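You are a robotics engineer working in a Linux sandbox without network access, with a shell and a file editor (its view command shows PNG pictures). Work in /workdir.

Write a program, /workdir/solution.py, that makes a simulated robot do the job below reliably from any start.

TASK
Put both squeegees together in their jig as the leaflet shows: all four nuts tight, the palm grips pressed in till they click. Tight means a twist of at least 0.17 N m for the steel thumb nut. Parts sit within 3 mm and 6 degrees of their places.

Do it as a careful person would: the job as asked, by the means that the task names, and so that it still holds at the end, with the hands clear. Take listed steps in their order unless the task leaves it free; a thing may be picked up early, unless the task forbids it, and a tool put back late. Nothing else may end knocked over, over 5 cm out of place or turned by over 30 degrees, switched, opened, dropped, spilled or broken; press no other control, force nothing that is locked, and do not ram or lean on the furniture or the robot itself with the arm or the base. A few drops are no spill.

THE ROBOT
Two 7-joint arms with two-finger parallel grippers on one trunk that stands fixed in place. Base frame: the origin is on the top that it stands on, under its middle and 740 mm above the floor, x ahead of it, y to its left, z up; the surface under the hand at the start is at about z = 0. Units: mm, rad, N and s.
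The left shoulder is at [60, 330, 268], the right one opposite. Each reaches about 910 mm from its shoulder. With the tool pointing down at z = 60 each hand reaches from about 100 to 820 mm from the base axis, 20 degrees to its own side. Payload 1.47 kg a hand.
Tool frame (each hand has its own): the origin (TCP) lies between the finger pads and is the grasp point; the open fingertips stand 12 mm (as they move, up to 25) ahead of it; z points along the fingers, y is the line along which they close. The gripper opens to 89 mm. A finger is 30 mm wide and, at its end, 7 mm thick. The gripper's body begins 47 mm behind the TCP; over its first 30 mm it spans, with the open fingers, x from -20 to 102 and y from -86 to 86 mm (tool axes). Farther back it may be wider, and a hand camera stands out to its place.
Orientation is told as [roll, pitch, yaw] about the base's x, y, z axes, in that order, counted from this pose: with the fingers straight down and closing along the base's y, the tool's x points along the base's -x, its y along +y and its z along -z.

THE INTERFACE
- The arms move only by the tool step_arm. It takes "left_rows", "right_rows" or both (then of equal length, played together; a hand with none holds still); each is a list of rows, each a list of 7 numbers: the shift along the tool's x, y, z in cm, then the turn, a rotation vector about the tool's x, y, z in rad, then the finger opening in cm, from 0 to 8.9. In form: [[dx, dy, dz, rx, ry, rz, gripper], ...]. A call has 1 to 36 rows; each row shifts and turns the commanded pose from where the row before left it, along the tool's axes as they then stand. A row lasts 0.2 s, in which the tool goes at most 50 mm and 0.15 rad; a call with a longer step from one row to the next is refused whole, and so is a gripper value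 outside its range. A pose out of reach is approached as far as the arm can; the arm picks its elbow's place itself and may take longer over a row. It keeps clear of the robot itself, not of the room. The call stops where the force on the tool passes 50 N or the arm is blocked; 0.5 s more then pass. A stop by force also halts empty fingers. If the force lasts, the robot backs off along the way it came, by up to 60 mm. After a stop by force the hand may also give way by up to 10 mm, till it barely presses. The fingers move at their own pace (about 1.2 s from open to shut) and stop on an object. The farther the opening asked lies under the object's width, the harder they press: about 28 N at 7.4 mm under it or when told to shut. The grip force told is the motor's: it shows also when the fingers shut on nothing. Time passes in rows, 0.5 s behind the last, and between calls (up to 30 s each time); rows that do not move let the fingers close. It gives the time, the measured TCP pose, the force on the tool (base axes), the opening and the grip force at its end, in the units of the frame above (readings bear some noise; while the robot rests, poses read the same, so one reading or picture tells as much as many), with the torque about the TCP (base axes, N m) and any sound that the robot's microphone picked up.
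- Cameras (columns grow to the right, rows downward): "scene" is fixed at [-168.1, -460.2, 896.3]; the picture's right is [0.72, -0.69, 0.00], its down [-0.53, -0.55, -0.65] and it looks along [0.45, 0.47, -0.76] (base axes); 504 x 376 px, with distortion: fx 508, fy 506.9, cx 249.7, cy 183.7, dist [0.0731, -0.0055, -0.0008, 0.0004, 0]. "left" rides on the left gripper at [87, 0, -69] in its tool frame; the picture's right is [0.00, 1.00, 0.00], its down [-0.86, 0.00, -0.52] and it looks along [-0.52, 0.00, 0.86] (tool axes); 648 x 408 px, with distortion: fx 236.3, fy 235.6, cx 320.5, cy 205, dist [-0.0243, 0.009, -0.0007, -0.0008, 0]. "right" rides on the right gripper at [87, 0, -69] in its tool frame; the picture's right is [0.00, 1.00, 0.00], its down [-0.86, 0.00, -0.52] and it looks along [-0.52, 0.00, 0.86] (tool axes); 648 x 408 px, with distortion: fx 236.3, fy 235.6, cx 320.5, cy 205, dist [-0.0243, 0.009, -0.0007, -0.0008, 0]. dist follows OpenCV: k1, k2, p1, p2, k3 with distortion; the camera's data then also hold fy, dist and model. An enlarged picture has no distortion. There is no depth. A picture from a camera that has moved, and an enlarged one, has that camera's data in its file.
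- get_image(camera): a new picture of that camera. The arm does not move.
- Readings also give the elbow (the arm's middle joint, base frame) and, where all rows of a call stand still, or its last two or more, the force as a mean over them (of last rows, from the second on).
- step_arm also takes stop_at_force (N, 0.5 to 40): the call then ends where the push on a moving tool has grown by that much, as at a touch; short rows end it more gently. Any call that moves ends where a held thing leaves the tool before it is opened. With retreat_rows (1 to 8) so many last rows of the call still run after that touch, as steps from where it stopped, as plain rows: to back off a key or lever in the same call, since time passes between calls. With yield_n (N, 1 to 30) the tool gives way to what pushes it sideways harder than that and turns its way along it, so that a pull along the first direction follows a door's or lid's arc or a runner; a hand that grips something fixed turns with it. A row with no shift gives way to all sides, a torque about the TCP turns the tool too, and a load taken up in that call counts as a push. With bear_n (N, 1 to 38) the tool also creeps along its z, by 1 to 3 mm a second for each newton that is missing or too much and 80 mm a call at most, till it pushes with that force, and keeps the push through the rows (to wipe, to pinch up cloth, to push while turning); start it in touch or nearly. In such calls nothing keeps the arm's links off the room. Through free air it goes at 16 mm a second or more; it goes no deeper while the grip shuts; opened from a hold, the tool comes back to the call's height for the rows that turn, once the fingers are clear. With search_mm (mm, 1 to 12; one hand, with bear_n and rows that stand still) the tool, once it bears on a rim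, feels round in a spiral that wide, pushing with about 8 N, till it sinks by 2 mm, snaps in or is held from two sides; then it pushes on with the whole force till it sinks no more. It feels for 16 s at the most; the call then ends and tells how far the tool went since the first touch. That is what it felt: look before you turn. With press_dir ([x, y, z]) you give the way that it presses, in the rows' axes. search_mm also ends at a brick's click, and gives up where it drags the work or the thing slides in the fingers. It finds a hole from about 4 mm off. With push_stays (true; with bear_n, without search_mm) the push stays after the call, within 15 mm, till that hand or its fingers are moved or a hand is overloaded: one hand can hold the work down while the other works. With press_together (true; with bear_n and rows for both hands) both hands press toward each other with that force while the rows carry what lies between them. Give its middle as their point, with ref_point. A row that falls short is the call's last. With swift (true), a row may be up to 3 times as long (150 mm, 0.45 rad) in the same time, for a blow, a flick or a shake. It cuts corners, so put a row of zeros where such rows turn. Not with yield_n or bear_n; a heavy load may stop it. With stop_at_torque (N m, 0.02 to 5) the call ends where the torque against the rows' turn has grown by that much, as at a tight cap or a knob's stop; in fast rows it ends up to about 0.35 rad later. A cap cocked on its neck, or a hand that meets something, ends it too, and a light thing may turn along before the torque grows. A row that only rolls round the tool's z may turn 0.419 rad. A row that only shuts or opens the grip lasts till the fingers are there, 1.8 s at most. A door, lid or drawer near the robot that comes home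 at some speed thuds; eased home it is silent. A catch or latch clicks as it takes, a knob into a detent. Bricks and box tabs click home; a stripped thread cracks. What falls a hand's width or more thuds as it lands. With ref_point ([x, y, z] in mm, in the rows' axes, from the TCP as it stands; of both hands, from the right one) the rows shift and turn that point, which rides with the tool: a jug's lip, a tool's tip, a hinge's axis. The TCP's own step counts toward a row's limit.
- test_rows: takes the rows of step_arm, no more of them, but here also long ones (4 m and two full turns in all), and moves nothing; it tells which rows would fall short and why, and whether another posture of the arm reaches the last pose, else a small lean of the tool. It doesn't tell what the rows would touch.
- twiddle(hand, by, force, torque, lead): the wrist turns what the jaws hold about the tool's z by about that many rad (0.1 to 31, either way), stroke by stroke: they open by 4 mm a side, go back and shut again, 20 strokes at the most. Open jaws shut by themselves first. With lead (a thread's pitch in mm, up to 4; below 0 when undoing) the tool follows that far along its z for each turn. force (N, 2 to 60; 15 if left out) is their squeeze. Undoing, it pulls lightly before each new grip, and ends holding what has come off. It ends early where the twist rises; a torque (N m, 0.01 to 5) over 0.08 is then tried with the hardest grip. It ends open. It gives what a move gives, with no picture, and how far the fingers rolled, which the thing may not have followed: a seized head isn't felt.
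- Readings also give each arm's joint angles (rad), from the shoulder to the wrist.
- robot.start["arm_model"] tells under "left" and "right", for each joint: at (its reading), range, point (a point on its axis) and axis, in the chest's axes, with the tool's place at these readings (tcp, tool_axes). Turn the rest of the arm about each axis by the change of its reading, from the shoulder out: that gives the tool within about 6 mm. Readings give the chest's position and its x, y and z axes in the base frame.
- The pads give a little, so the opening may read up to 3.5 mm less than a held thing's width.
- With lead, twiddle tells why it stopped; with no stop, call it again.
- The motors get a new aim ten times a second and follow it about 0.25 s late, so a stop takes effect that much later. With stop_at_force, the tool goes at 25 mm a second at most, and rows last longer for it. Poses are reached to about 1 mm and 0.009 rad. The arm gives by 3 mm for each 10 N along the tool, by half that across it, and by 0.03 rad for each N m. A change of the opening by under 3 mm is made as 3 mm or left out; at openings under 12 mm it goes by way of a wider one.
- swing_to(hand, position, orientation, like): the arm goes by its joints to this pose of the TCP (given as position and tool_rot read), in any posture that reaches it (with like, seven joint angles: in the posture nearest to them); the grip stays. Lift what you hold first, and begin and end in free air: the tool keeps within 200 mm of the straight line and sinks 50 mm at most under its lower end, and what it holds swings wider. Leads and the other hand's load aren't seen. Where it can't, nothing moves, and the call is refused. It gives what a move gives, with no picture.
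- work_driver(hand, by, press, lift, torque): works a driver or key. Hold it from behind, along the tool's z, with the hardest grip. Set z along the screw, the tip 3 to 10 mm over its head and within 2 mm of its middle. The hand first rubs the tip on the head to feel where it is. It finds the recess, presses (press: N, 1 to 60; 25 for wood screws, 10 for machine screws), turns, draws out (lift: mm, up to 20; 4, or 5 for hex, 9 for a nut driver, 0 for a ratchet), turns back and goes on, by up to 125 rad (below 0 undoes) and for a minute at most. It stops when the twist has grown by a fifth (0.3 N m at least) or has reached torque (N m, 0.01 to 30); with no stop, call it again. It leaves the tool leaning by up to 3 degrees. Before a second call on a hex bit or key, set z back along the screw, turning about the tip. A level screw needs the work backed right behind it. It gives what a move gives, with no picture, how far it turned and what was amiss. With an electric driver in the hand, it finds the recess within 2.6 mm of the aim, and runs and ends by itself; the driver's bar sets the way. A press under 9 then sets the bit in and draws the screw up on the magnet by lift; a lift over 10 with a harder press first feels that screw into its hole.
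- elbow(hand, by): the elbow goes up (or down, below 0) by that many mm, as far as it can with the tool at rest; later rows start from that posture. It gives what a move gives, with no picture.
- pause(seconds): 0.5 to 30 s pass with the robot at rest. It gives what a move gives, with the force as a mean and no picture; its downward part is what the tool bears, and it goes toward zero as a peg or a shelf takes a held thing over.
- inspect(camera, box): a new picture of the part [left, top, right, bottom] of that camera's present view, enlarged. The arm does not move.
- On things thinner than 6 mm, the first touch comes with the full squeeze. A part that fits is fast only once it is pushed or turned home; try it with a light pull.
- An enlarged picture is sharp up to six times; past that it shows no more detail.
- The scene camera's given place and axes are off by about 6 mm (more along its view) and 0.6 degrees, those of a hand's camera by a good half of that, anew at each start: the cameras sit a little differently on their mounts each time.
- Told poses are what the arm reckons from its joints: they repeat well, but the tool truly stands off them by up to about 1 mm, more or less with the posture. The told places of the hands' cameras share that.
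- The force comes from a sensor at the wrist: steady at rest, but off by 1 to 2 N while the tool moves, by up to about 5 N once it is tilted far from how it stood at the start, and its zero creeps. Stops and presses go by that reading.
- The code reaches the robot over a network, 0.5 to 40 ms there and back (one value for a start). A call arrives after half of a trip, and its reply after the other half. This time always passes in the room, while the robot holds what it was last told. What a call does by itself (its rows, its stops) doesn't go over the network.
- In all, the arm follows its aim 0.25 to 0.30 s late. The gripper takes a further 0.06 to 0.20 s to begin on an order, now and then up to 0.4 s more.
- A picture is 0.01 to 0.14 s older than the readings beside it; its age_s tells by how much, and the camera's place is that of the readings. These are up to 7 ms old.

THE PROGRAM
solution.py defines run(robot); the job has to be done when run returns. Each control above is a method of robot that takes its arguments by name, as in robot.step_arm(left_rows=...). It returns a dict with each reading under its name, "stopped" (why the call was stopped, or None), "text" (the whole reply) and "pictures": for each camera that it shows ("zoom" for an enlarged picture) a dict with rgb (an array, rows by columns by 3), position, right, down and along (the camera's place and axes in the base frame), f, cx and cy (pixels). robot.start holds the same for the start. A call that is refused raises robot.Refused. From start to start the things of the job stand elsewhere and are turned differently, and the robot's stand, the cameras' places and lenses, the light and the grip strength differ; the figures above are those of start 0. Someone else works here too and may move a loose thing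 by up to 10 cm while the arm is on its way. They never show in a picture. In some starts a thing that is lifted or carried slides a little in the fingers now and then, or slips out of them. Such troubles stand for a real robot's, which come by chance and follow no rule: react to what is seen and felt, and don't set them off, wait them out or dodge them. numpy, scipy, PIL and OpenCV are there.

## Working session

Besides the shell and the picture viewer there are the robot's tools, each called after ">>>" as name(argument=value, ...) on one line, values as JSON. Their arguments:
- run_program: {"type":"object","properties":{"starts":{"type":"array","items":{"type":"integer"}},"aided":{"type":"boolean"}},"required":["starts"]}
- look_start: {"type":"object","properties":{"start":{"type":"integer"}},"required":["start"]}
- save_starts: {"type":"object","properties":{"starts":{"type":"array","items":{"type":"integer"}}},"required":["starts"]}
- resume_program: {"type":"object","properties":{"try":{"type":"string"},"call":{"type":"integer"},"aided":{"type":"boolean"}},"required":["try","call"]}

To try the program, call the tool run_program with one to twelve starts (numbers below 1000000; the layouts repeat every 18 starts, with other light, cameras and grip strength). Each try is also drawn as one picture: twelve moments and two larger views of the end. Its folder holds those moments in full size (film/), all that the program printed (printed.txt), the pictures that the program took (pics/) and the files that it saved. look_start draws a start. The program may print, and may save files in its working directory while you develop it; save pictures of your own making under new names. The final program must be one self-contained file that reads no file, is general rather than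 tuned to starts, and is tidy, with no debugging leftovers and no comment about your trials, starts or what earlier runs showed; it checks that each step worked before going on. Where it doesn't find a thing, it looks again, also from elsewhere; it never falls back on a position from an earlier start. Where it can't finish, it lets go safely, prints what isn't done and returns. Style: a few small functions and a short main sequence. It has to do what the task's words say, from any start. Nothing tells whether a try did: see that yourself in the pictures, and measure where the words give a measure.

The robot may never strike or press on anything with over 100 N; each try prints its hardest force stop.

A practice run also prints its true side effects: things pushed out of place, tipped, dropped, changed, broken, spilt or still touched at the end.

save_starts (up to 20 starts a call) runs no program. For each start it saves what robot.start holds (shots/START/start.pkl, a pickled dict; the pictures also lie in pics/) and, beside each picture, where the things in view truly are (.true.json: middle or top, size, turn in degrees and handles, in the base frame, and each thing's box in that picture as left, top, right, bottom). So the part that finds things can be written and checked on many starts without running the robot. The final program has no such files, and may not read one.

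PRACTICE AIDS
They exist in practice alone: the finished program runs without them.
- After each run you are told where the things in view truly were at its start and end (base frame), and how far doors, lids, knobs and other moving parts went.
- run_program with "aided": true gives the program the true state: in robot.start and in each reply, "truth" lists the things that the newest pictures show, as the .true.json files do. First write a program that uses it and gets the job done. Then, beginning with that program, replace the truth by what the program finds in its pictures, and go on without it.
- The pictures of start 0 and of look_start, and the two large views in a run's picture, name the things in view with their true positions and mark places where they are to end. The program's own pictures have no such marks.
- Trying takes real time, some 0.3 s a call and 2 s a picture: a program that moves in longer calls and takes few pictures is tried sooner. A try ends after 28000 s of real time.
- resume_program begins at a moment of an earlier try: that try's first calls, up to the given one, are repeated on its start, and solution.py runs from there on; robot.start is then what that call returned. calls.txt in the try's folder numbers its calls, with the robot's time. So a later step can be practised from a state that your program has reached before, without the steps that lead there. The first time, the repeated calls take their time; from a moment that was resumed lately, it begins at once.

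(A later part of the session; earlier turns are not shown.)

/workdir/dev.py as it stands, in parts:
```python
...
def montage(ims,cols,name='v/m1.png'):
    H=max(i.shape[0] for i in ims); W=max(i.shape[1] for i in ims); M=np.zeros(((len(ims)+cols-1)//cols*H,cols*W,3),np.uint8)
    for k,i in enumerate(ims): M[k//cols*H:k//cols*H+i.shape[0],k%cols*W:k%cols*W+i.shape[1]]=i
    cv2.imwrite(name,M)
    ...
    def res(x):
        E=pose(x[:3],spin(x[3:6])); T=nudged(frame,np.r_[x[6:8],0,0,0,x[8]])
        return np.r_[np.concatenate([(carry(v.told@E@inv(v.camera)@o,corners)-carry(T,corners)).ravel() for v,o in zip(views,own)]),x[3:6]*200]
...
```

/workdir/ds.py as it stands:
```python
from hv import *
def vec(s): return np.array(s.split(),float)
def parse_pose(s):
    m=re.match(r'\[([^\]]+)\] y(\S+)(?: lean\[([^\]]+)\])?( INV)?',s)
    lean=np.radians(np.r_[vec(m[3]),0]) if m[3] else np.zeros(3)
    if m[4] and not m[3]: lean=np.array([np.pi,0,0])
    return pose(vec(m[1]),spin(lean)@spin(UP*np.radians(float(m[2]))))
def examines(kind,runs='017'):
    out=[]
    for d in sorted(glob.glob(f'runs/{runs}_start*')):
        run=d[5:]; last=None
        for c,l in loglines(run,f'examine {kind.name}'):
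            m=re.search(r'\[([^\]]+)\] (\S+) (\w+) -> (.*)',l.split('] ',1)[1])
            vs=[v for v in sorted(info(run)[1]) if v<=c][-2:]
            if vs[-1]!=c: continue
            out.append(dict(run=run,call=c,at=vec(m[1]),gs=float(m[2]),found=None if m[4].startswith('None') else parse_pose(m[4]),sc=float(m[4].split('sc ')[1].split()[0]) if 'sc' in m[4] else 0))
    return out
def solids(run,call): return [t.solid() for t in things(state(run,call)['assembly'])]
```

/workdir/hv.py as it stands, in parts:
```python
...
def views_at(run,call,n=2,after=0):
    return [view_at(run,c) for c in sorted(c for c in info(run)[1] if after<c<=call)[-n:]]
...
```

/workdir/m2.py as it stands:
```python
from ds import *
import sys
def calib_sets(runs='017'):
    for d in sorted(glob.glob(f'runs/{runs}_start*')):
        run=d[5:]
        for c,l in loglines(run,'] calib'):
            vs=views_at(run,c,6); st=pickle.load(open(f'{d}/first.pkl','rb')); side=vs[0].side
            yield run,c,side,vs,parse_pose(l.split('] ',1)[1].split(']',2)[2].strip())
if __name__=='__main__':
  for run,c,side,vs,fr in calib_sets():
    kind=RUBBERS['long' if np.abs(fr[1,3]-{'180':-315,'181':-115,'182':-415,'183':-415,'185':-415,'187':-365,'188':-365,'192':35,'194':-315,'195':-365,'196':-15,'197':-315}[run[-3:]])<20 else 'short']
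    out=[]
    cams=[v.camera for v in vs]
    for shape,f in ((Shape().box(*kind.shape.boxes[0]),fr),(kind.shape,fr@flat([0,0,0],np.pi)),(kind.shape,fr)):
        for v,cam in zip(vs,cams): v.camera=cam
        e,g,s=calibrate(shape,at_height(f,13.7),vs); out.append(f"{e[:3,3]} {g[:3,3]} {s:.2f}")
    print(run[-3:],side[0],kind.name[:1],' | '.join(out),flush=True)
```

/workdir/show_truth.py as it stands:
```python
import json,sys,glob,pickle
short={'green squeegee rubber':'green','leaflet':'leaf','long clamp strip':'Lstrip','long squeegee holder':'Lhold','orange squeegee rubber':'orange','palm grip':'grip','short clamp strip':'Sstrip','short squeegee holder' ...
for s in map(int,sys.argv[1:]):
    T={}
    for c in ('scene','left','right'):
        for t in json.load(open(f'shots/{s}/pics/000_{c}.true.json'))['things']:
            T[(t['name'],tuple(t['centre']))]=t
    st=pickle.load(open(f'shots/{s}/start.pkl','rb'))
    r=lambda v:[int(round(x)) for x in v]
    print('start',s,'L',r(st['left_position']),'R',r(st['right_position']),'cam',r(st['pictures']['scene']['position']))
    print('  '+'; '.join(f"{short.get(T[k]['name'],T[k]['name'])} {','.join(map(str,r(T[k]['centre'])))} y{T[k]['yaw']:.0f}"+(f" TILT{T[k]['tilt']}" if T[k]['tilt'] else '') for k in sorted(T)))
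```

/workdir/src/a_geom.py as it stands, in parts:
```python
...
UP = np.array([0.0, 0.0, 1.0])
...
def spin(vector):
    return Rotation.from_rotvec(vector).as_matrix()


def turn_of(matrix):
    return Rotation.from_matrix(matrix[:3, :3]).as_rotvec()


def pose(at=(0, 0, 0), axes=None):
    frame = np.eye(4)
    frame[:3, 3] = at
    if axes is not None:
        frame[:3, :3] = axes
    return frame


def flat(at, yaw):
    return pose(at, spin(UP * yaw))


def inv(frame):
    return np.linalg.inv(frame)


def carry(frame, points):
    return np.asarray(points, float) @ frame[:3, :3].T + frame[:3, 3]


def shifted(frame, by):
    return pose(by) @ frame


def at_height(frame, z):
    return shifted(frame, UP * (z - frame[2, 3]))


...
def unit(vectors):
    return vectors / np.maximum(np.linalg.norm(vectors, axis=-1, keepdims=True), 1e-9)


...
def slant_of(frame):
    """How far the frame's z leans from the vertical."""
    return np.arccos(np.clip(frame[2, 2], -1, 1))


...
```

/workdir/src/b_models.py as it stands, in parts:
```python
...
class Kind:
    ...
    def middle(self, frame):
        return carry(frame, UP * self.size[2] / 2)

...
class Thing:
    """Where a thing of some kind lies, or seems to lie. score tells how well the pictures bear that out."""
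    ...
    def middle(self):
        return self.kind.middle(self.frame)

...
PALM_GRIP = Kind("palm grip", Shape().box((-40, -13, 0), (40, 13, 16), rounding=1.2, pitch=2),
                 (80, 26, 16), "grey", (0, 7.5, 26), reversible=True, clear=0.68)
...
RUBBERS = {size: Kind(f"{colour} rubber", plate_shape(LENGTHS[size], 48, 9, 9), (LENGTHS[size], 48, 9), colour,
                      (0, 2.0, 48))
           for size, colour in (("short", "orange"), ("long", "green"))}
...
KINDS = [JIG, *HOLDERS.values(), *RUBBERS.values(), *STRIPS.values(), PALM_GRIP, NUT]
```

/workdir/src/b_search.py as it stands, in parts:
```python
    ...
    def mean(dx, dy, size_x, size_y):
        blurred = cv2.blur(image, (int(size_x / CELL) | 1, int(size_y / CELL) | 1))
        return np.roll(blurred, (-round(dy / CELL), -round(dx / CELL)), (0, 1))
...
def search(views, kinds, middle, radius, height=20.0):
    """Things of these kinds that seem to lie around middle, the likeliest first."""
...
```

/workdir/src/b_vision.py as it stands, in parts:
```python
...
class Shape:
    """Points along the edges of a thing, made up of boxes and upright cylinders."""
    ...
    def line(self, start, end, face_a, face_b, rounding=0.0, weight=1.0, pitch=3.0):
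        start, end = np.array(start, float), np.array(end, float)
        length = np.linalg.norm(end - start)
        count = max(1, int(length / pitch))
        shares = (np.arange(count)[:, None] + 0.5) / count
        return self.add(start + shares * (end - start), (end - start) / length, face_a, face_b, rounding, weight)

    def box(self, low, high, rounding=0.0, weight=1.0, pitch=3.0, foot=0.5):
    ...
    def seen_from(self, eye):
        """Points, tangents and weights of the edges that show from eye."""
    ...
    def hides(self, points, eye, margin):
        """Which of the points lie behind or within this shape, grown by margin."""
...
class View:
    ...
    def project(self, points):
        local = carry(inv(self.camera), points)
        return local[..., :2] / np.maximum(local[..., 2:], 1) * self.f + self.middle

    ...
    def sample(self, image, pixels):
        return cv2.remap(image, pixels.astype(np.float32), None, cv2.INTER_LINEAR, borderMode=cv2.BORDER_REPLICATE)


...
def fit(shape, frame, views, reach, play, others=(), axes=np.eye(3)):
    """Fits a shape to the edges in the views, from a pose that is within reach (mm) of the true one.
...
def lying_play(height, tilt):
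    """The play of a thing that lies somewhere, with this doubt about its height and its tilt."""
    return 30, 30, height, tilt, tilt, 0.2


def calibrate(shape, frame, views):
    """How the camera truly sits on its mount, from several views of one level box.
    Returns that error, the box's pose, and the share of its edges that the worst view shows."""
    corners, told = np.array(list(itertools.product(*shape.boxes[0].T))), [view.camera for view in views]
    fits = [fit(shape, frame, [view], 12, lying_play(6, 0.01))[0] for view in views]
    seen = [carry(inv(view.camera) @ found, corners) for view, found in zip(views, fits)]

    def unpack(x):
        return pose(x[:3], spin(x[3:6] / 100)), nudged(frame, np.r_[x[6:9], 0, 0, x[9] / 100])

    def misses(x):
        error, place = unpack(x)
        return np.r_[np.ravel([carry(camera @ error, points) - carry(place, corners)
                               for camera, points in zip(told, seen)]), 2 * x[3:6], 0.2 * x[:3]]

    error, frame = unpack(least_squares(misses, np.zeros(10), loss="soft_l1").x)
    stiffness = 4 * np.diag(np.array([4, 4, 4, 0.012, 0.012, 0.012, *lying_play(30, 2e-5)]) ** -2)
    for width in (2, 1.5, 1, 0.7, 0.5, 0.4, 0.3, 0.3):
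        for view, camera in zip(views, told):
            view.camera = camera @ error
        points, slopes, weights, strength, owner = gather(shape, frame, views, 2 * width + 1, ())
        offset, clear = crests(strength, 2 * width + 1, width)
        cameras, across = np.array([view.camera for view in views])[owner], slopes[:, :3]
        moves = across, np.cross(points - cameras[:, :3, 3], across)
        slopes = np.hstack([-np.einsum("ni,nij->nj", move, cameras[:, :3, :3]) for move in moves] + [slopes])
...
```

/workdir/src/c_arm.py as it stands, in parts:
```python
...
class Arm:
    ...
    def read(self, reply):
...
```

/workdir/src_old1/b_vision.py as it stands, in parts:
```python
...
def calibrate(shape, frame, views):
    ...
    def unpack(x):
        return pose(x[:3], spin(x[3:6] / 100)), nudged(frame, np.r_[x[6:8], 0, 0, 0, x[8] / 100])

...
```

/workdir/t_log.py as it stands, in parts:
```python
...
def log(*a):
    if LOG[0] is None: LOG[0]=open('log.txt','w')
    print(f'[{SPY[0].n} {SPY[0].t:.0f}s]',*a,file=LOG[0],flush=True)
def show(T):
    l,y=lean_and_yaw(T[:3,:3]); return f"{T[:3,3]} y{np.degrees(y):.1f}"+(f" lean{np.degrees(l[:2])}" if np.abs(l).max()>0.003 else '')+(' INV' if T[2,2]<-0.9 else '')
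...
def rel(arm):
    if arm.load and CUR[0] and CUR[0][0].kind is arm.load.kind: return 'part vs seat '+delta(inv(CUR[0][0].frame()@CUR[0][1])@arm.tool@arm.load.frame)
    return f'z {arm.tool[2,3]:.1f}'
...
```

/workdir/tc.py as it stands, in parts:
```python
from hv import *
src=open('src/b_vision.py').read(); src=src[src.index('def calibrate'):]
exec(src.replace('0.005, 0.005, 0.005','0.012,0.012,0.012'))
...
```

```bash
cd /workdir && python - <<'E'
import glob,re
for d in sorted(glob.glob('runs/017_start*')):
    out=[];side='';kind=''
    for l in open(d+'/log.txt'):
        m=re.search(r'plan (\w+)',l)
        if m: side=m[1][0]
        m=re.search(r'FIND (.*)',l)
        if m: kind=m[1].split()[-1][:2]
        m=re.search(r'pressed dz \S+ z (\S+)',l)
        if m: out.append(f'{side}:{kind}:{float(m[1])-24.46-dict(ru=34,st=42,gr=56)[kind]:.1f}')
        m=re.search(r'examine jig.*-> \[([^\]]+)\]',l)
        if m: out.append('jig '+l.split(' ->')[0].split()[-1][0]+' '+m[1].split()[-1])
    print(d[-3:],' '.join(out))
E
grep -h "lowered True" runs/017_*/log.txt | grep "part vs seat" | awk '{print}' | wc -l; for s in 181 187 194 195 196; do echo == $s; grep -E "FIND|lowered True.*part vs|SANK|pressed.*part vs|check" runs/017_start$s/log.txt | sed -E 's/^\[[0-9]+ [0-9]+s\] +//; s/lowered True over goal [0-9.]+ part vs seat/L/; s/pressed dz/P/; s/part vs seat//; s/~ step_arm.*went: //; s/ \/ stopped.*//; s/check True/C/; s/r\[[^]]*\]//; s/ sc .*//' | tr '\n' ' ' | sed 's/FIND/\n/g' | grep " C " | cut -c1-170; done
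```

```text
180 jig r -0.6
181 jig l 0.3 l:ru:-0.3 l:ru:-0.4 l:st:-0.2 l:st:-0.1 l:gr:-0.1 l:gr:-0.4
182 jig r -1.1 r:ru:-0.1 l:ru:-0.1 l:st:-0.1 r:st:-0.3
183 jig r -0.6 r:ru:-0.7
185 jig r -2.7 r:ru:-1.0 l:ru:-0.3 l:st:12.7 l:st:10.7 l:st:14.8 l:st:-0.2 r:st:-0.7 r:gr:-0.4 jig r -3. r:gr:1.1 r:gr:1.0 r:gr:1.0
187 jig r -0.5 r:ru:-0.5 l:ru:-0.3 r:st:-0.5 r:gr:-0.4 r:gr:-0.4
188 
192 jig l -1. l:ru:-0.3
194 jig r 0.2 r:ru:-0.4 l:ru:0.0 l:st:-0.2 r:st:-0.5 l:gr:0.3 r:gr:-0.3
195 jig r -1.2 r:ru:-0.2 l:ru:-0.1 l:st:0.4 r:st:-0.5
196 jig l -0.9 l:ru:-0.1 l:ru:-0.1 l:st:-0.2 l:st:-0.2 l:gr:0.0 l:gr:-0.1
197 jig r -0.4 r:ru:-0.1 l:ru:0.1 l:st:-0.1 r:st:-0.4
113
== 181
 long holder L [0.1 0.1 0.6] C [0.4 0.8 0.8] 
 short holder L [0.  0.1 0.4] C [-0.2  0.7  0.2] 
 green rubber L [-0.4  0.5 10.7] C [-0.5  0.4 -0.3] 
 orange rubber L [ 0.5 -0.  26.6] P -13.5  [-0.7 -0.1 13.1] C [-0.1  0.8  1.2] 
 long clamp strip L [-0.4 -0.5  2.7] C [0.6 0.5 1.7] 
 short clamp strip L [0.  0.  4.7] C [0.3 0.1 0.8] 
 thumb nut L [ 0.1 -0.3  8.4] [-2.3, 0.2, -3.4] P -4.1  [1.3 0.  4.3] C [-0.9 -1.  -0.6] 
 thumb nut L [ 0.  -0.3  8.6] [-5.8, 0.1, -2.8] P -2.8  [5.1 0.1 5.8] C [ 0.7 -0.6  0.3] 
 thumb nut L [0.1 0.4 6.3] C [ 0.8 -1.1  0.1] 
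 thumb nut L [ 0.1 -0.1  5.9] C [-0.2 -0.1  0.1] 
 palm grip L [0. 0. 2.] C [ 0.7 -0.   0.4] 
 palm grip L [0.3 0.2 2. ] C [-0.3 -0.1  0.1] 
== 187
 long holder L [-0.4  0.3  0.7] C [0.6 0.9 0.3] 
 short holder L [-0.3  0.1  0.7] C [-0.5  0.4  0.2] 
 green rubber L [-0.   0.6 13.1] C [0.2 0.6 0.1] 
 orange rubber L [ 0.4  0.3 13.7] C [0.5 1.  0.6] 
 long clamp strip L [ 0.2 -0.1  2.9] C [ 0.2 -0.5  0.1] 
 short clamp strip L [ 0.1 -0.   4.2] C [-0.7 -0.1  0.5] 
 thumb nut L [-0.   0.1  5.8] C [-0.5 -0.7 -0.1] 
 thumb nut L [-0.6 -0.4  6.1] C [-0.1 -0.4  0.3] 
 thumb nut L [-0.2  0.4  5.3] C [-0.1 -0.7 -0.2] 
 thumb nut L [0.1 0.  5.6] C [-0.2 -0.5  0.2] 
 palm grip L [0.5 0.2 2.2] C [-0.4 -0.   0. ] 
 palm grip L [-0.3  0.5  6.1] [0.9, -0.9, -4.3] P -5.1  [ 0.3 -0.6  1.1] C [0.2 0.9 0.5] 
== 194
 long holder L [ 0.1 -0.4  0.9] C [-1.1 -0.  -1.2] 
 short holder L [-0.1  0.2  0.6] C [0.  0.2 0.1] 
 green rubber L [ 0.1  0.1 28.8] P -4.4  [-0.4 -3.9 24.4] L [ 0.  -0.3 28.4] [-0.2, -1.2, -12.7] P -12.8  [ 0.9 -0.  15.6] C [0.5 0.8 2.2] 
 orange rubber L [ 0.6 -0.5 13.9] C [ 0.3  1.3 -1.4] 
 long clamp strip L [-0.3  0.3  6.3] C [ 0.4  0.1 -0. ] 
 short clamp strip L [ 0.5 -0.2  4.4] C [ 0.7 -0.1  0.2] 
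 thumb nut L [ 0.3 -0.1  5.7] C [-0.5 -0.5  0. ] 
 thumb nut L [ 0.1 -0.1  7.4] C [-0.2 -1.   1.3] 
 thumb nut L [-0.1  0.2  8.3] [-3.5, -0.6, 0.1] P -3.4  [ 2.1 -2.4  4.9] C [-0.1 -0.3 -0.6] 
 thumb nut L [ 0.9 -0.1  5.1] C [-0.3 -0.1  0.2] 
 palm grip L [-0.1  0.1  1.2] C [ 0.5  1.5 -0.2] 
 palm grip L [0.5 0.3 2.6] P -0.3  [ 0.2 -0.4  2.4] C [-0.1 -0.1  1.2] 
== 195
 long holder L [0.3 0.1 0.3] C [-0.1  0.4 -0.9] 
 short holder L [ 0.1 -0.3  1.3] C [-0.1  0.1  0.4] 
 green rubber L [ 0.6 -0.4 28.2] [-2.1, -1.0, -11.9] P -13.5  [ 1.  -0.8 14.7] C [-0.  -0.5  1.3] 
 orange rubber L [ 0.1  0.5 13.6] C [ 0.1  0.6 -0.5] 
 long clamp strip L [-0.8  0.1  7.3] C [ 0.7 -0.   1.1] 
 short clamp strip L [-0.5  0.4  4.8] C [-0.8  0.1 -0.2] 
 thumb nut L [0.1 0.4 6.8] C [-0.6 -1.   0.6] 
 thumb nut L [ 0.3 -0.4  7.7] [-1.7, 0.9, -0.2] P -0.4  [ 0.7 -2.1  7.3] C [-0.8 -1.5  1.1] 
 thumb nut L [0.2 0.2 6.8] C [-0.7 -0.4  0.9] 
== 196
 long holder L [-0.4  0.1  2.9] P -2.6  [-0.6  0.1  0.3] C [-0.1  0.5  1.1] 
 short holder L [0.  0.4 1.1] C [-0.1  0.5  0.8] 
 green rubber L [-0.2 -0.1 14.4] C [-0.2  0.5 -0.2] 
 orange rubber L [-0.  -0.1 13.3] C [-0.3  1.  -0.3] 
 long clamp strip L [0.4 0.1 1.7] C [-0.5 -0.3 -0.3] 
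 short clamp strip L [-0.6 -0.   4.3] C [ 0.6 -0.2 -0.4] 
 thumb nut L [ 0.6 -0.2  5.9] C [ 0.2 -0.6  0.2] 
 thumb nut L [-0.6 -0.2  6.5] C [-0.  -0.1 -0.1] 
 thumb nut L [0.2 0.7 6.2] C [ 0.3 -0.8  0.5] 
 thumb nut L [-0.3  0.2  5.8] C [ 0.1 -0.  -0.1] 
 palm grip L [ 0.  -0.5  2. ] C [0.2 0.7 0.5] 
 palm grip L [-0.1 -0.4  2.9] P -1.2  [ 0.3 -0.6  1.7] C [-0.2  0.2  0.3] 
```

```bash
cd /workdir && cat > m3.py <<'E'
from m2 import *
import dev
src=open('src/b_vision.py').read(); src=src[src.index('def calibrate'):]
exec(src.replace('def calibrate','def calib2').replace('np.r_[x[6:9], 0, 0,','np.r_[x[6:8], 0, 0, 0,').replace('lying_play(30, 2e-5)','lying_play(0.001, 2e-5)'))
GY={'180':-315,'181':-115,'182':-415,'183':-415,'185':-415,'187':-365,'188':-365,'192':35,'194':-315,'195':-365,'196':-15,'197':-315}
EX=[(k,e) for k in KINDS for e in examines(k) if e['found'] is not None and slant_of(e['found'])<0.03]
for run,c,side,vs,fr in calib_sets():
    kind=RUBBERS['long' if abs(fr[1,3]-GY[run[-3:]])<20 else 'short']; told=inv(vs[0].tool)@vs[0].camera; cams=[v.camera for v in vs]; res=[]
    for f in (calibrate,calib2):
        for v,cam in zip(vs,cams): v.camera=cam
        e,g,s=f(kind.shape,at_height(fr@flat([0,0,0],np.pi),15),vs); zs=[]
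        for k,x in EX:
            if x['run']==run:
                ws=views_at(run,x['call'])
                if ws[0].side!=side: continue
                for w in ws: w.camera=w.tool@told@e
                F,_=fit(k.shape,x['found'],ws,3,lying_play(5,0.01)); z=F[2,3]; zs.append(min((z-h for h in(0,8,15)),key=abs))
        res.append(f"{e[:3,3]} {np.degrees(turn_of(e))} s{s:.2f} n{len(zs)} dz {np.median(zs) if zs else 0:.1f}")
    print(run[-3:],side[0],' | '.join(res),flush=True)
E
python m3.py
```

```text
180 l [-0.09  2.91 -4.09] [-0.14 -0.12 -0.01] s0.53 n1 dz -0.6 | [-0.08  3.25 -4.45] [-0.12 -0.11 -0.03] s0.53 n1 dz -0.1
180 r [-1.97 -1.28 -2.65] [-0.   -0.14  0.04] s0.54 n10 dz -0.1 | [-1.94 -1.14 -2.74] [ 0.01 -0.14  0.02] s0.54 n10 dz 0.0
181 l [ 4.03 -0.44  2.13] [0.14 0.47 0.15] s0.58 n9 dz 0.3 | [ 4.04 -0.52  2.2 ] [0.13 0.47 0.15] s0.58 n9 dz 0.2
181 r [ 0.7   1.29 -6.21] [-0.25  0.05  0.03] s0.52 n3 dz 0.1 | [ 0.71  1.17 -6.12] [-0.26  0.06  0.02] s0.52 n3 dz -0.0
182 l [-1.4   1.19 -2.68] [-0.22  0.08  0.06] s0.66 n2 dz -0.1 | [-1.22  1.45 -2.88] [-0.19  0.05  0.05] s0.66 n2 dz 0.1
182 r [2.58 4.99 2.8 ] [-0.14 -0.02 -0.06] s0.57 n10 dz -0.1 | [2.76 5.28 2.54] [-0.11 -0.05 -0.11] s0.57 n10 dz 0.2
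183 r [-0.38 -1.28 -2.03] [0.   0.15 0.03] s0.56 n3 dz 0.0 | [-0.3  -1.06 -2.21] [0.03 0.14 0.01] s0.56 n3 dz 0.2
183 l [ 0.7  -3.13 -1.25] [-0.1   0.08  0.02] s0.68 n1 dz 0.6 | [ 0.69 -3.16 -1.21] [-0.1   0.09  0.02] s0.67 n1 dz 0.5
185 l [-0.87  0.06 -5.62] [-0.12  0.05 -0.04] s0.61 n2 dz -0.4 | [-0.71  0.37 -5.88] [-0.08  0.02 -0.04] s0.61 n2 dz -0.0
185 r [-4.3  -1.79 -1.59] [-0.12 -0.12 -0.11] s0.57 n12 dz -2.3 | [-4.01  0.37 -3.14] [ 0.15 -0.23 -0.06] s0.29 n12 dz -0.2
187 l [ 0.85 -0.68 -0.71] [-0.33  0.2   0.03] s0.64 n6 dz -0.1 | [ 0.86 -0.67 -0.72] [-0.33  0.2   0.03] s0.64 n6 dz -0.1
187 r [-2.15  1.41 -4.35] [-0.02 -0.12  0.13] s0.56 n11 dz 0.0 | [-2.18  1.3  -4.27] [-0.03 -0.12  0.15] s0.56 n11 dz -0.1
188 r [-0.91  1.18  4.66] [ 0.14 -0.33 -0.19] s0.57 n0 dz 0.0 | [-0.92  1.15  4.68] [ 0.14 -0.33 -0.18] s0.57 n0 dz 0.0
192 l [-1.52 -0.37  4.82] [-0.23 -0.14 -0.03] s0.54 n3 dz -0.2 | [-1.42 -0.29  4.61] [-0.23 -0.16 -0.01] s0.54 n3 dz 0.1
192 r [0.7  1.28 0.37] [ 0.14  0.22 -0.01] s0.52 n0 dz 0.0 | [0.64 1.59 0.22] [0.19 0.22 0.01] s0.52 n0 dz 0.0
194 l [-0.32  1.18  0.73] [0.02 0.13 0.13] s0.53 n7 dz -1.7 | [-0.42  1.74  0.  ] [0.05 0.16 0.14] s0.54 n7 dz -0.9
194 r [-0.73  0.52  1.11] [ 0.14 -0.05 -0.04] s0.55 n9 dz 0.4 | [-0.84  0.02  1.41] [ 0.07 -0.03  0.01] s0.55 n9 dz -0.1
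195 l [-0.4  -0.58  3.15] [ 0.15 -0.14  0.07] s0.58 n5 dz -1.0 | [-0.29  0.43  2.39] [ 0.28 -0.15  0.  ] s0.58 n5 dz -0.0
195 r [1.33 1.34 0.54] [ 0.01 -0.04  0.15] s0.47 n8 dz -0.1 | [1.37 1.54 0.36] [ 0.03 -0.04  0.13] s0.48 n8 dz 0.2
196 l [-2.08  0.38 -0.92] [ 0.14 -0.3  -0.13] s0.71 n15 dz 0.1 | [-2.09  0.4  -0.83] [ 0.16 -0.29 -0.13] s0.71 n15 dz 0.0
196 r [ 4.07 -2.92 -3.28] [-0.06 -0.12  0.04] s0.56 n0 dz 0.0 | [ 4.1  -2.96 -3.25] [-0.06 -0.13  0.04] s0.56 n0 dz 0.0
197 l [0.59 0.96 2.7 ] [0.25 0.   0.02] s0.60 n3 dz -0.4 | [0.65 1.07 2.58] [ 0.26 -0.01  0.02] s0.60 n3 dz -0.3
197 r [-2.46  4.53 -3.78] [-0.07  0.35  0.13] s0.49 n18 dz -0.1 | [-2.47  4.51 -3.78] [-0.08  0.35  0.12] s0.49 n18 dz -0.1
```

```bash
cd /workdir && cat > t1.py <<'E'
from ds import *
ims=[]
E=[e for e in examines(PALM_GRIP) if e['found'] is not None]
for e in E: print(e['run'],e['call'],show(e['found']),e['sc'])
for e in [E[k] for k in (0,1,6,8,10,11)]:
    for v in views_at(e['run'],e['call']):
        X,Y=np.meshgrid(np.arange(-46,46,1/8),np.arange(-17,17,1/8))
        P=carry(e['found'],np.stack([X,Y,0*X+16],-1)); im=v.sample(v.rgb[:,:,::-1].copy(),v.project(P))
        im=np.clip(im.astype(float)*110/np.median(im[100:170,200:500]),0,255).astype(np.uint8)
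        for x in range(-40,41,8): cv2.line(im,(int((x+46)*8),0),(int((x+46)*8),24),(0,0,255),1)
        for y in (-13,-10,10,13): cv2.line(im,(0,int((y+17)*8)),(40,int((y+17)*8)),(0,0,255),1)
        ims.append(im)
montage(ims,2)
E
python t1.py
```

```text
017_start181 593 [261.5 -82.8   9.1] yaw 66.30 lean [0. 0.] 0.72
017_start181 641 [184.2 630.    4.8] yaw 166.00 lean [-1.5 -6.1] 0.89
017_start185 659 [ 261.3 -370.     6.3] yaw 92.20 lean [0. 0.] 0.79
017_start185 707 [186.2  90.1   8.2] yaw 169.40 lean [ -2.1 -11. ] 0.79
017_start185 773 [185.9  90.1   3.6] yaw 19.90 lean [ 2.8 -7.7] 0.83
017_start185 826 [ 452.2 -120.2   38.1] yaw -90.50 lean [0. 0.] 0.82
017_start187 701 [ 202.8 -310.9    8.1] yaw 101.00 lean [0. 0.] 0.95
017_start187 778 [ 202.8 -311.     8. ] yaw 100.90 lean [0. 0.] 0.95
017_start187 902 [150.5 112.7   6.7] yaw 119.50 lean [-4.3 -2.4] 0.76
017_start194 812 [ 250.9 -245.7    6.2] yaw 89.70 lean [0. 0.] 0.75
017_start194 884 [129.  185.6   1. ] yaw 151.30 lean [0. 0.] 0.8
017_start196 649 [250.   54.5   8. ] yaw 89.60 lean [0. 0.] 0.74
017_start196 691 [243.6 461.3   8.8] yaw 111.70 lean [0. 0.] 0.74
```

View /workdir/v/m1.png

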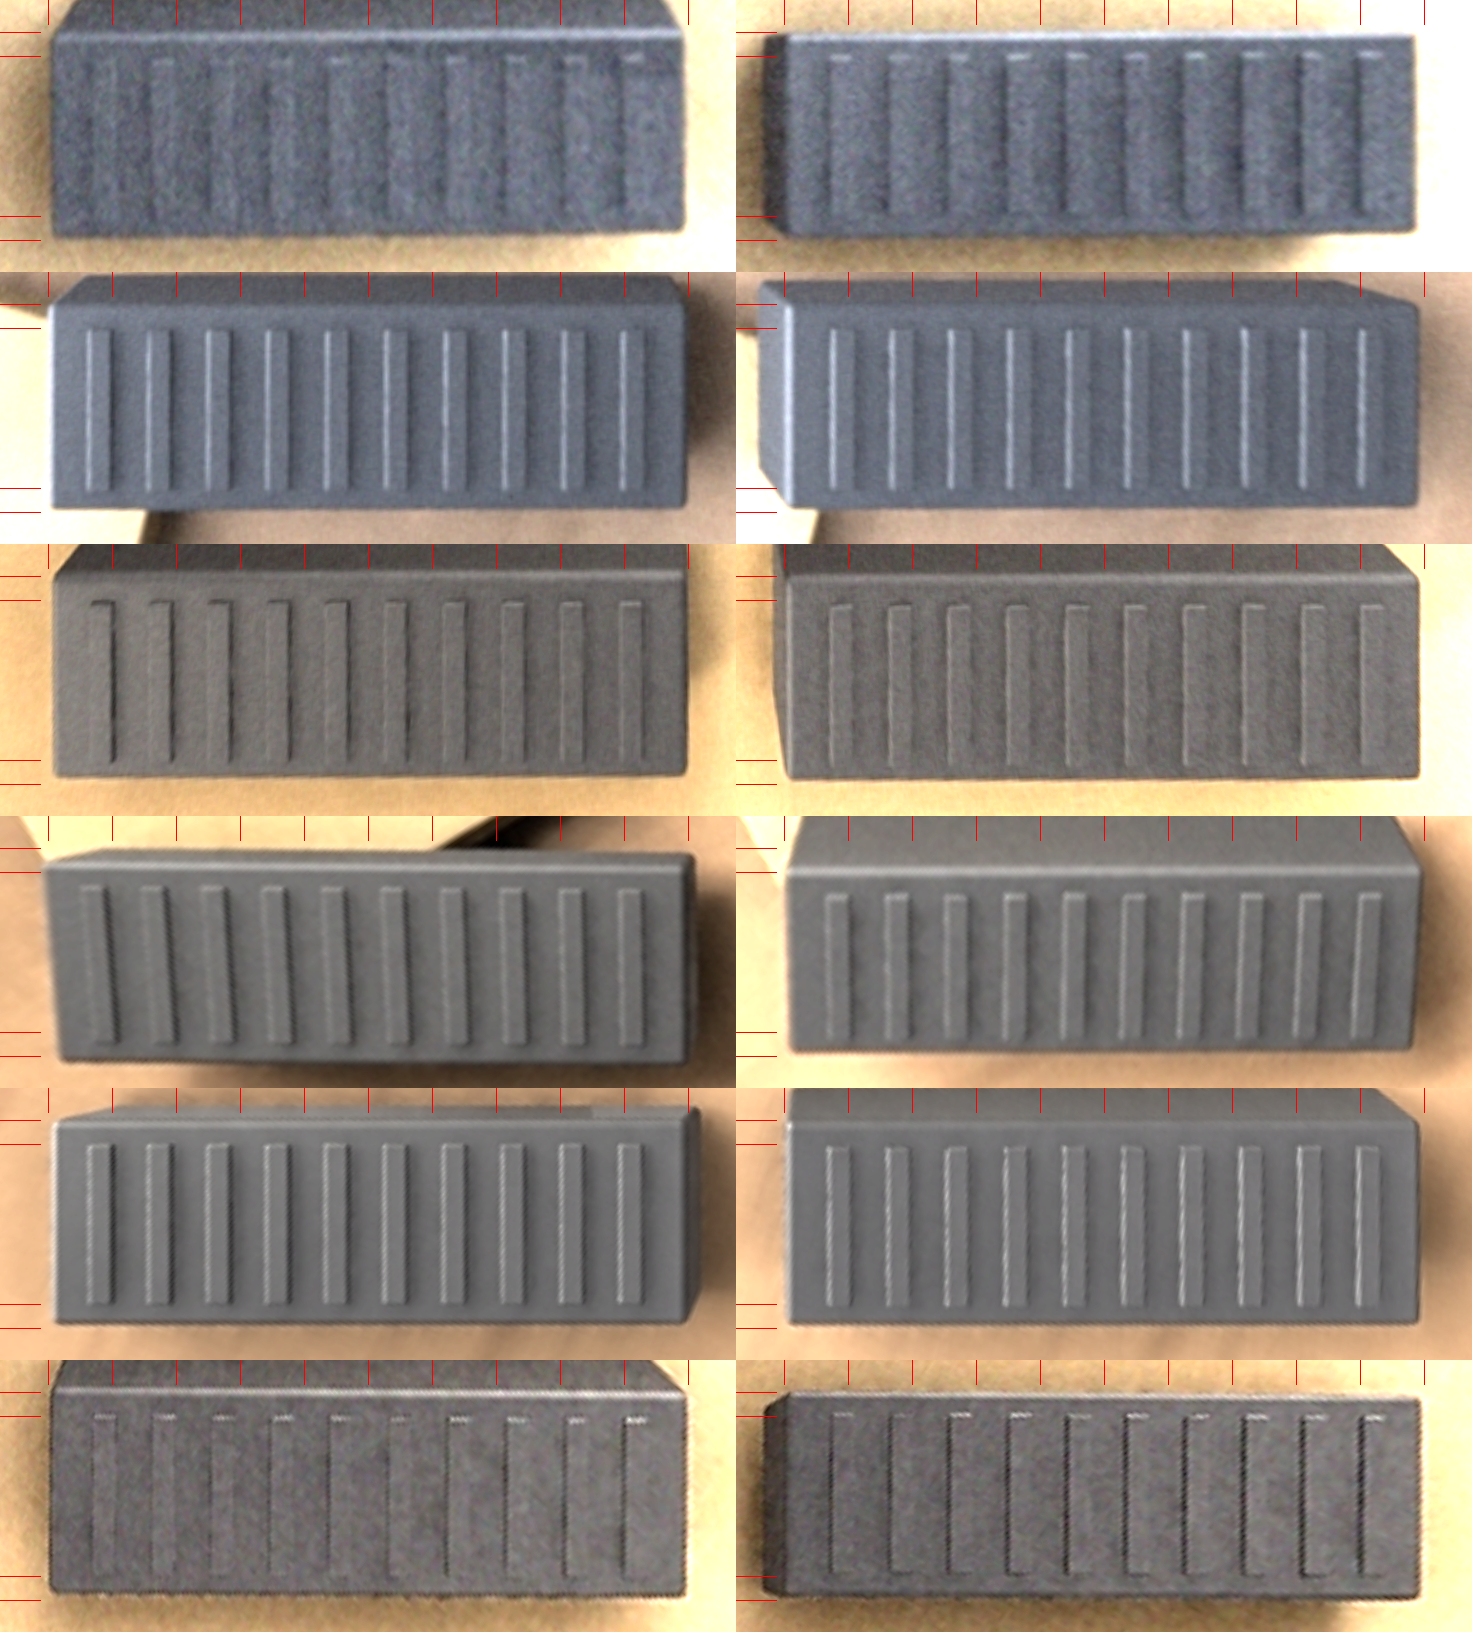

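```bash
cd /workdir && cat > m4.py <<'E'
from ds import *
import time,sys
BINS=8
def edge_maps(view,scale):
    tones=cv2.resize(np.log(view.tones),None,fx=scale,fy=scale,interpolation=cv2.INTER_AREA)
    grey=tones.mean(2,keepdims=True); tones=np.dstack([grey,(tones-grey)*2/np.sqrt(3)])
    gy,gx=np.gradient(tones,axis=(0,1))
    a,b,c=(gx*gx).sum(2),(gx*gy).sum(2),(gy*gy).sum(2)
    angle=0.5*np.arctan2(2*b,a-c); strength=2*np.sqrt(a+c)
    at=np.indices(strength.shape)[::-1].transpose(1,2,0); n=np.dstack([np.cos(angle),np.sin(angle)])
    crest=strength>=np.maximum(view.sample(strength,at+n),view.sample(strength,at-n))
    clear=crest*strength**2/(strength**2+(0.03+2*np.percentile(strength,25))**2)
    maps=[clear*np.cos(angle-k*np.pi/BINS)**8 for k in range(BINS)]+[clear]
    return [sum(w*cv2.dilate(m,cv2.getStructuringElement(cv2.MORPH_ELLIPSE,(s,s))) for s,w in ((1,.2),(3,.5),(5,.3))).astype(np.float32) for m in maps]
NEG=0.6
def template(shape,frame,view,grain):
    eye=carry(inv(frame),view.camera[:3,3])
    p,t,w=shape.seen_from(eye); across=unit(np.cross(t,p-eye)); B=5*grain
    band=np.vstack([p+B*across,p-B*across]); band=band[~shape.hides(band+60*unit(band-eye),eye,B*0.6)]
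    px=view.project(carry(frame,np.vstack([p,band,p+t]))); n=len(p)
    d=px[-n:]-px[:n]; k=np.rint((np.arctan2(d[:,1],d[:,0])+np.pi/2)/np.pi*BINS).astype(int)%BINS
    return px[:-n],np.r_[k,[BINS]*len(band)].astype(int),np.r_[w/w.sum(),np.full(len(band),-NEG/max(1,len(band)))]
def sweep(kind,shape,turns,views,middle,doubt,grain):
    ticks=[np.arange(-d,d+.1,s*grain) for d,s in zip(doubt,(1.5,1.5,2.5))]
    grid=middle+np.stack(np.meshgrid(*ticks),-1).reshape(len(ticks[1]),-1,3)
    frames=[pose(middle,a)@pose(-UP*kind.size[2]/2) for a in turns]
    total=np.zeros((len(frames),*grid.shape[:2]),np.float32)
    for view in views:
        scale=min(1,np.linalg.norm(middle-view.camera[:3,3])/view.f/grain); maps=edge_maps(view,scale)
        px=(view.project(grid)+0.5)*scale-0.5; low=np.floor(px.min((0,1))).astype(int); W,H=np.ceil(px.max((0,1))).astype(int)-low+1
        pad=int(np.linalg.norm(kind.size)/grain)+max(W,H); maps=np.pad(maps,((0,0),(pad,pad),(pad,pad))); px=(px-low).astype(np.float32)
        for i,frame in enumerate(frames):
            S=np.zeros((H,W),np.float32); pts,ks,ws=template(shape,frame,view,grain)
            for (x,y),k,w in zip((np.rint((pts-view.project(middle))*scale).astype(int)+low+pad).tolist(),ks.tolist(),ws.tolist()): S+=w*maps[k,y:y+H,x:x+W]
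            total[i]+=cv2.remap(S,px,None,cv2.INTER_LINEAR)/len(views)
    flat_=total.reshape(len(frames),-1); best=flat_.argmax(1); G=grid.reshape(-1,3)
    return sorted([Thing(kind,shifted(f,G[b]-middle),float(s[b])) for f,b,s in zip(frames,best,flat_)],key=lambda r:-r.score)
def grip_shape(w=0.25):
    s=Shape().box((-40,-13,0),(40,13,16),rounding=1.2,pitch=2)
    for x in (np.arange(10)-4.5)*7.4:
        for e in(-1.4,1.4): s.line((x+e,-10,16.3),(x+e,10,16.3),UP,UP,weight=w,pitch=4)
    return s
TR={('181',593):(261,-83,16,66),('181',641):(183,630,13,166),('185',659):(261,-369,16,93),('185',707):(183,88,13,169),('187',701):(203,-311,16,101),('187',778):(203,-311,16,101),('187',902):(150,113,14,120),('194',812):(250,-245,16,90),('194',884):(130,188,8,149),('196',649):(250,55,16,90),('196',691):(243,461,16,113),('185',826):(457,-120,48,90),('185',837):(457,-120,48,90)}
if __name__=='__main__':
    G=grip_shape(); P=PALM_GRIP.shape
    TURNS=[spin(UP*k*np.pi/30)@spin([0,p,0]) for k in range(30) for p in (0,-.15,.15)]
    for e in examines(PALM_GRIP):
        t0=time.time(); vs=views_at(e['run'],e['call']); out=[]
        R=sweep(PALM_GRIP,P,TURNS,vs,np.array([*e['at'][:2],max(16,e['at'][2])]),(24,24,10),1.0); a=R[0]
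        T2=[a.frame[:3,:3]@spin([r,p,y]) for y in(-.05,-.025,0,.025,.05) for p in(-.1,-.05,0,.05,.1) for r in(-.2,-.1,0,.1,.2)]
        R2=sweep(PALM_GRIP,G,T2,vs,a.middle(),(4,4,6),0.5); b=R2[0]
        F=[fit(G,r.frame,vs,1.5,lying_play(3,0.1)) for r in R2[:3]]; f,sc=max(F,key=lambda x:x[1])
        old=fit(G,e['found'],vs,1.5,lying_play(3,0.1))[1] if e['found'] is not None else 0
        print(e['run'][-3:],e['call'],f"{a.score:.2f} {b.score:.2f} fit {sc:.2f} (old {old:.2f})",PALM_GRIP.middle(f).round(1),show(f).split(' yaw')[1],TR.get((e['run'][-3:],e['call'])),f'{time.time()-t0:.1f}s',flush=True)
E
python m4.py; python show_truth.py 1 5 7 14 15 | grep -o -E "start [0-9]+|grip [^;]*"| tr '\n' ';'
```

```text
181 593 0.52 0.47 fit 0.80 (old 0.80) [261.6 -82.8  17.3]  66.22 lean [-0.63  1.78] (261, -83, 16, 66) 1.5s
181 641 0.51 0.53 fit 0.88 (old 0.88) [183.5 630.3  13. ]  166.02 lean [ 0.01 -6.56] (183, 630, 13, 166) 1.1s
185 659 0.43 0.39 fit 0.79 (old 0.76) [ 261.5 -370.    14.5]  92.25 lean [-1.4  3. ] (261, -369, 16, 93) 1.1s
185 707 0.46 0.51 fit 0.84 (old 0.74) [183.7  89.   10.2]  168.03 lean [-1.02 -6.12] (183, 88, 13, 169) 1.1s
185 773 0.37 0.47 fit 0.87 (old 0.84) [185.1  89.5  10.8]  19.18 lean [-0.64 -7.32] None 1.1s
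185 826 0.41 0.35 fit 0.82 (old 0.69) [ 459.8 -120.2   47.5]  89.48 lean [ 0.36 -4.89] (457, -120, 48, 90) 1.4s
185 837 0.34 0.43 fit 0.80 (old 0.00) [ 460.  -120.2   47.6]  89.79 lean [-1.17 -5.48] (457, -120, 48, 90) 1.2s
start 1;grip 183,630,13 y166 TILT7;grip 261,-83,16 y66;start 5;grip 183,88,13 y-11 TILT7;grip 261,-369,16 y-87;start 7;grip 150,113,14 y120 TILT12;grip 203,-311,16 y101;start 14;grip 130,188,8 y-31;grip 250,-245,16 y-90;start 15;grip 156,106,15 y-105 TILT19;grip 200,-295,16 y-90;Traceback (most recent call last):
  File "/workdir/m4.py", line 49, in <module>
    R=sweep(PALM_GRIP,P,TURNS,vs,np.array([*e['at'][:2],max(16,e['at'][2])]),(24,24,10),1.0); a=R[0]
  File "/workdir/m4.py", line 34, in sweep
    for (x,y),k,w in zip((np.rint((pts-view.project(middle))*scale).astype(int)+low+pad).tolist(),ks.tolist(),ws.tolist()): S+=w*maps[k,y:y+H,x:x+W]
                                                                                                                            ^^^^^^^^^^^^^^^^^^^^^^^^
ValueError: operands could not be broadcast together with shapes (182,164) (0,164) (182,164) 
```

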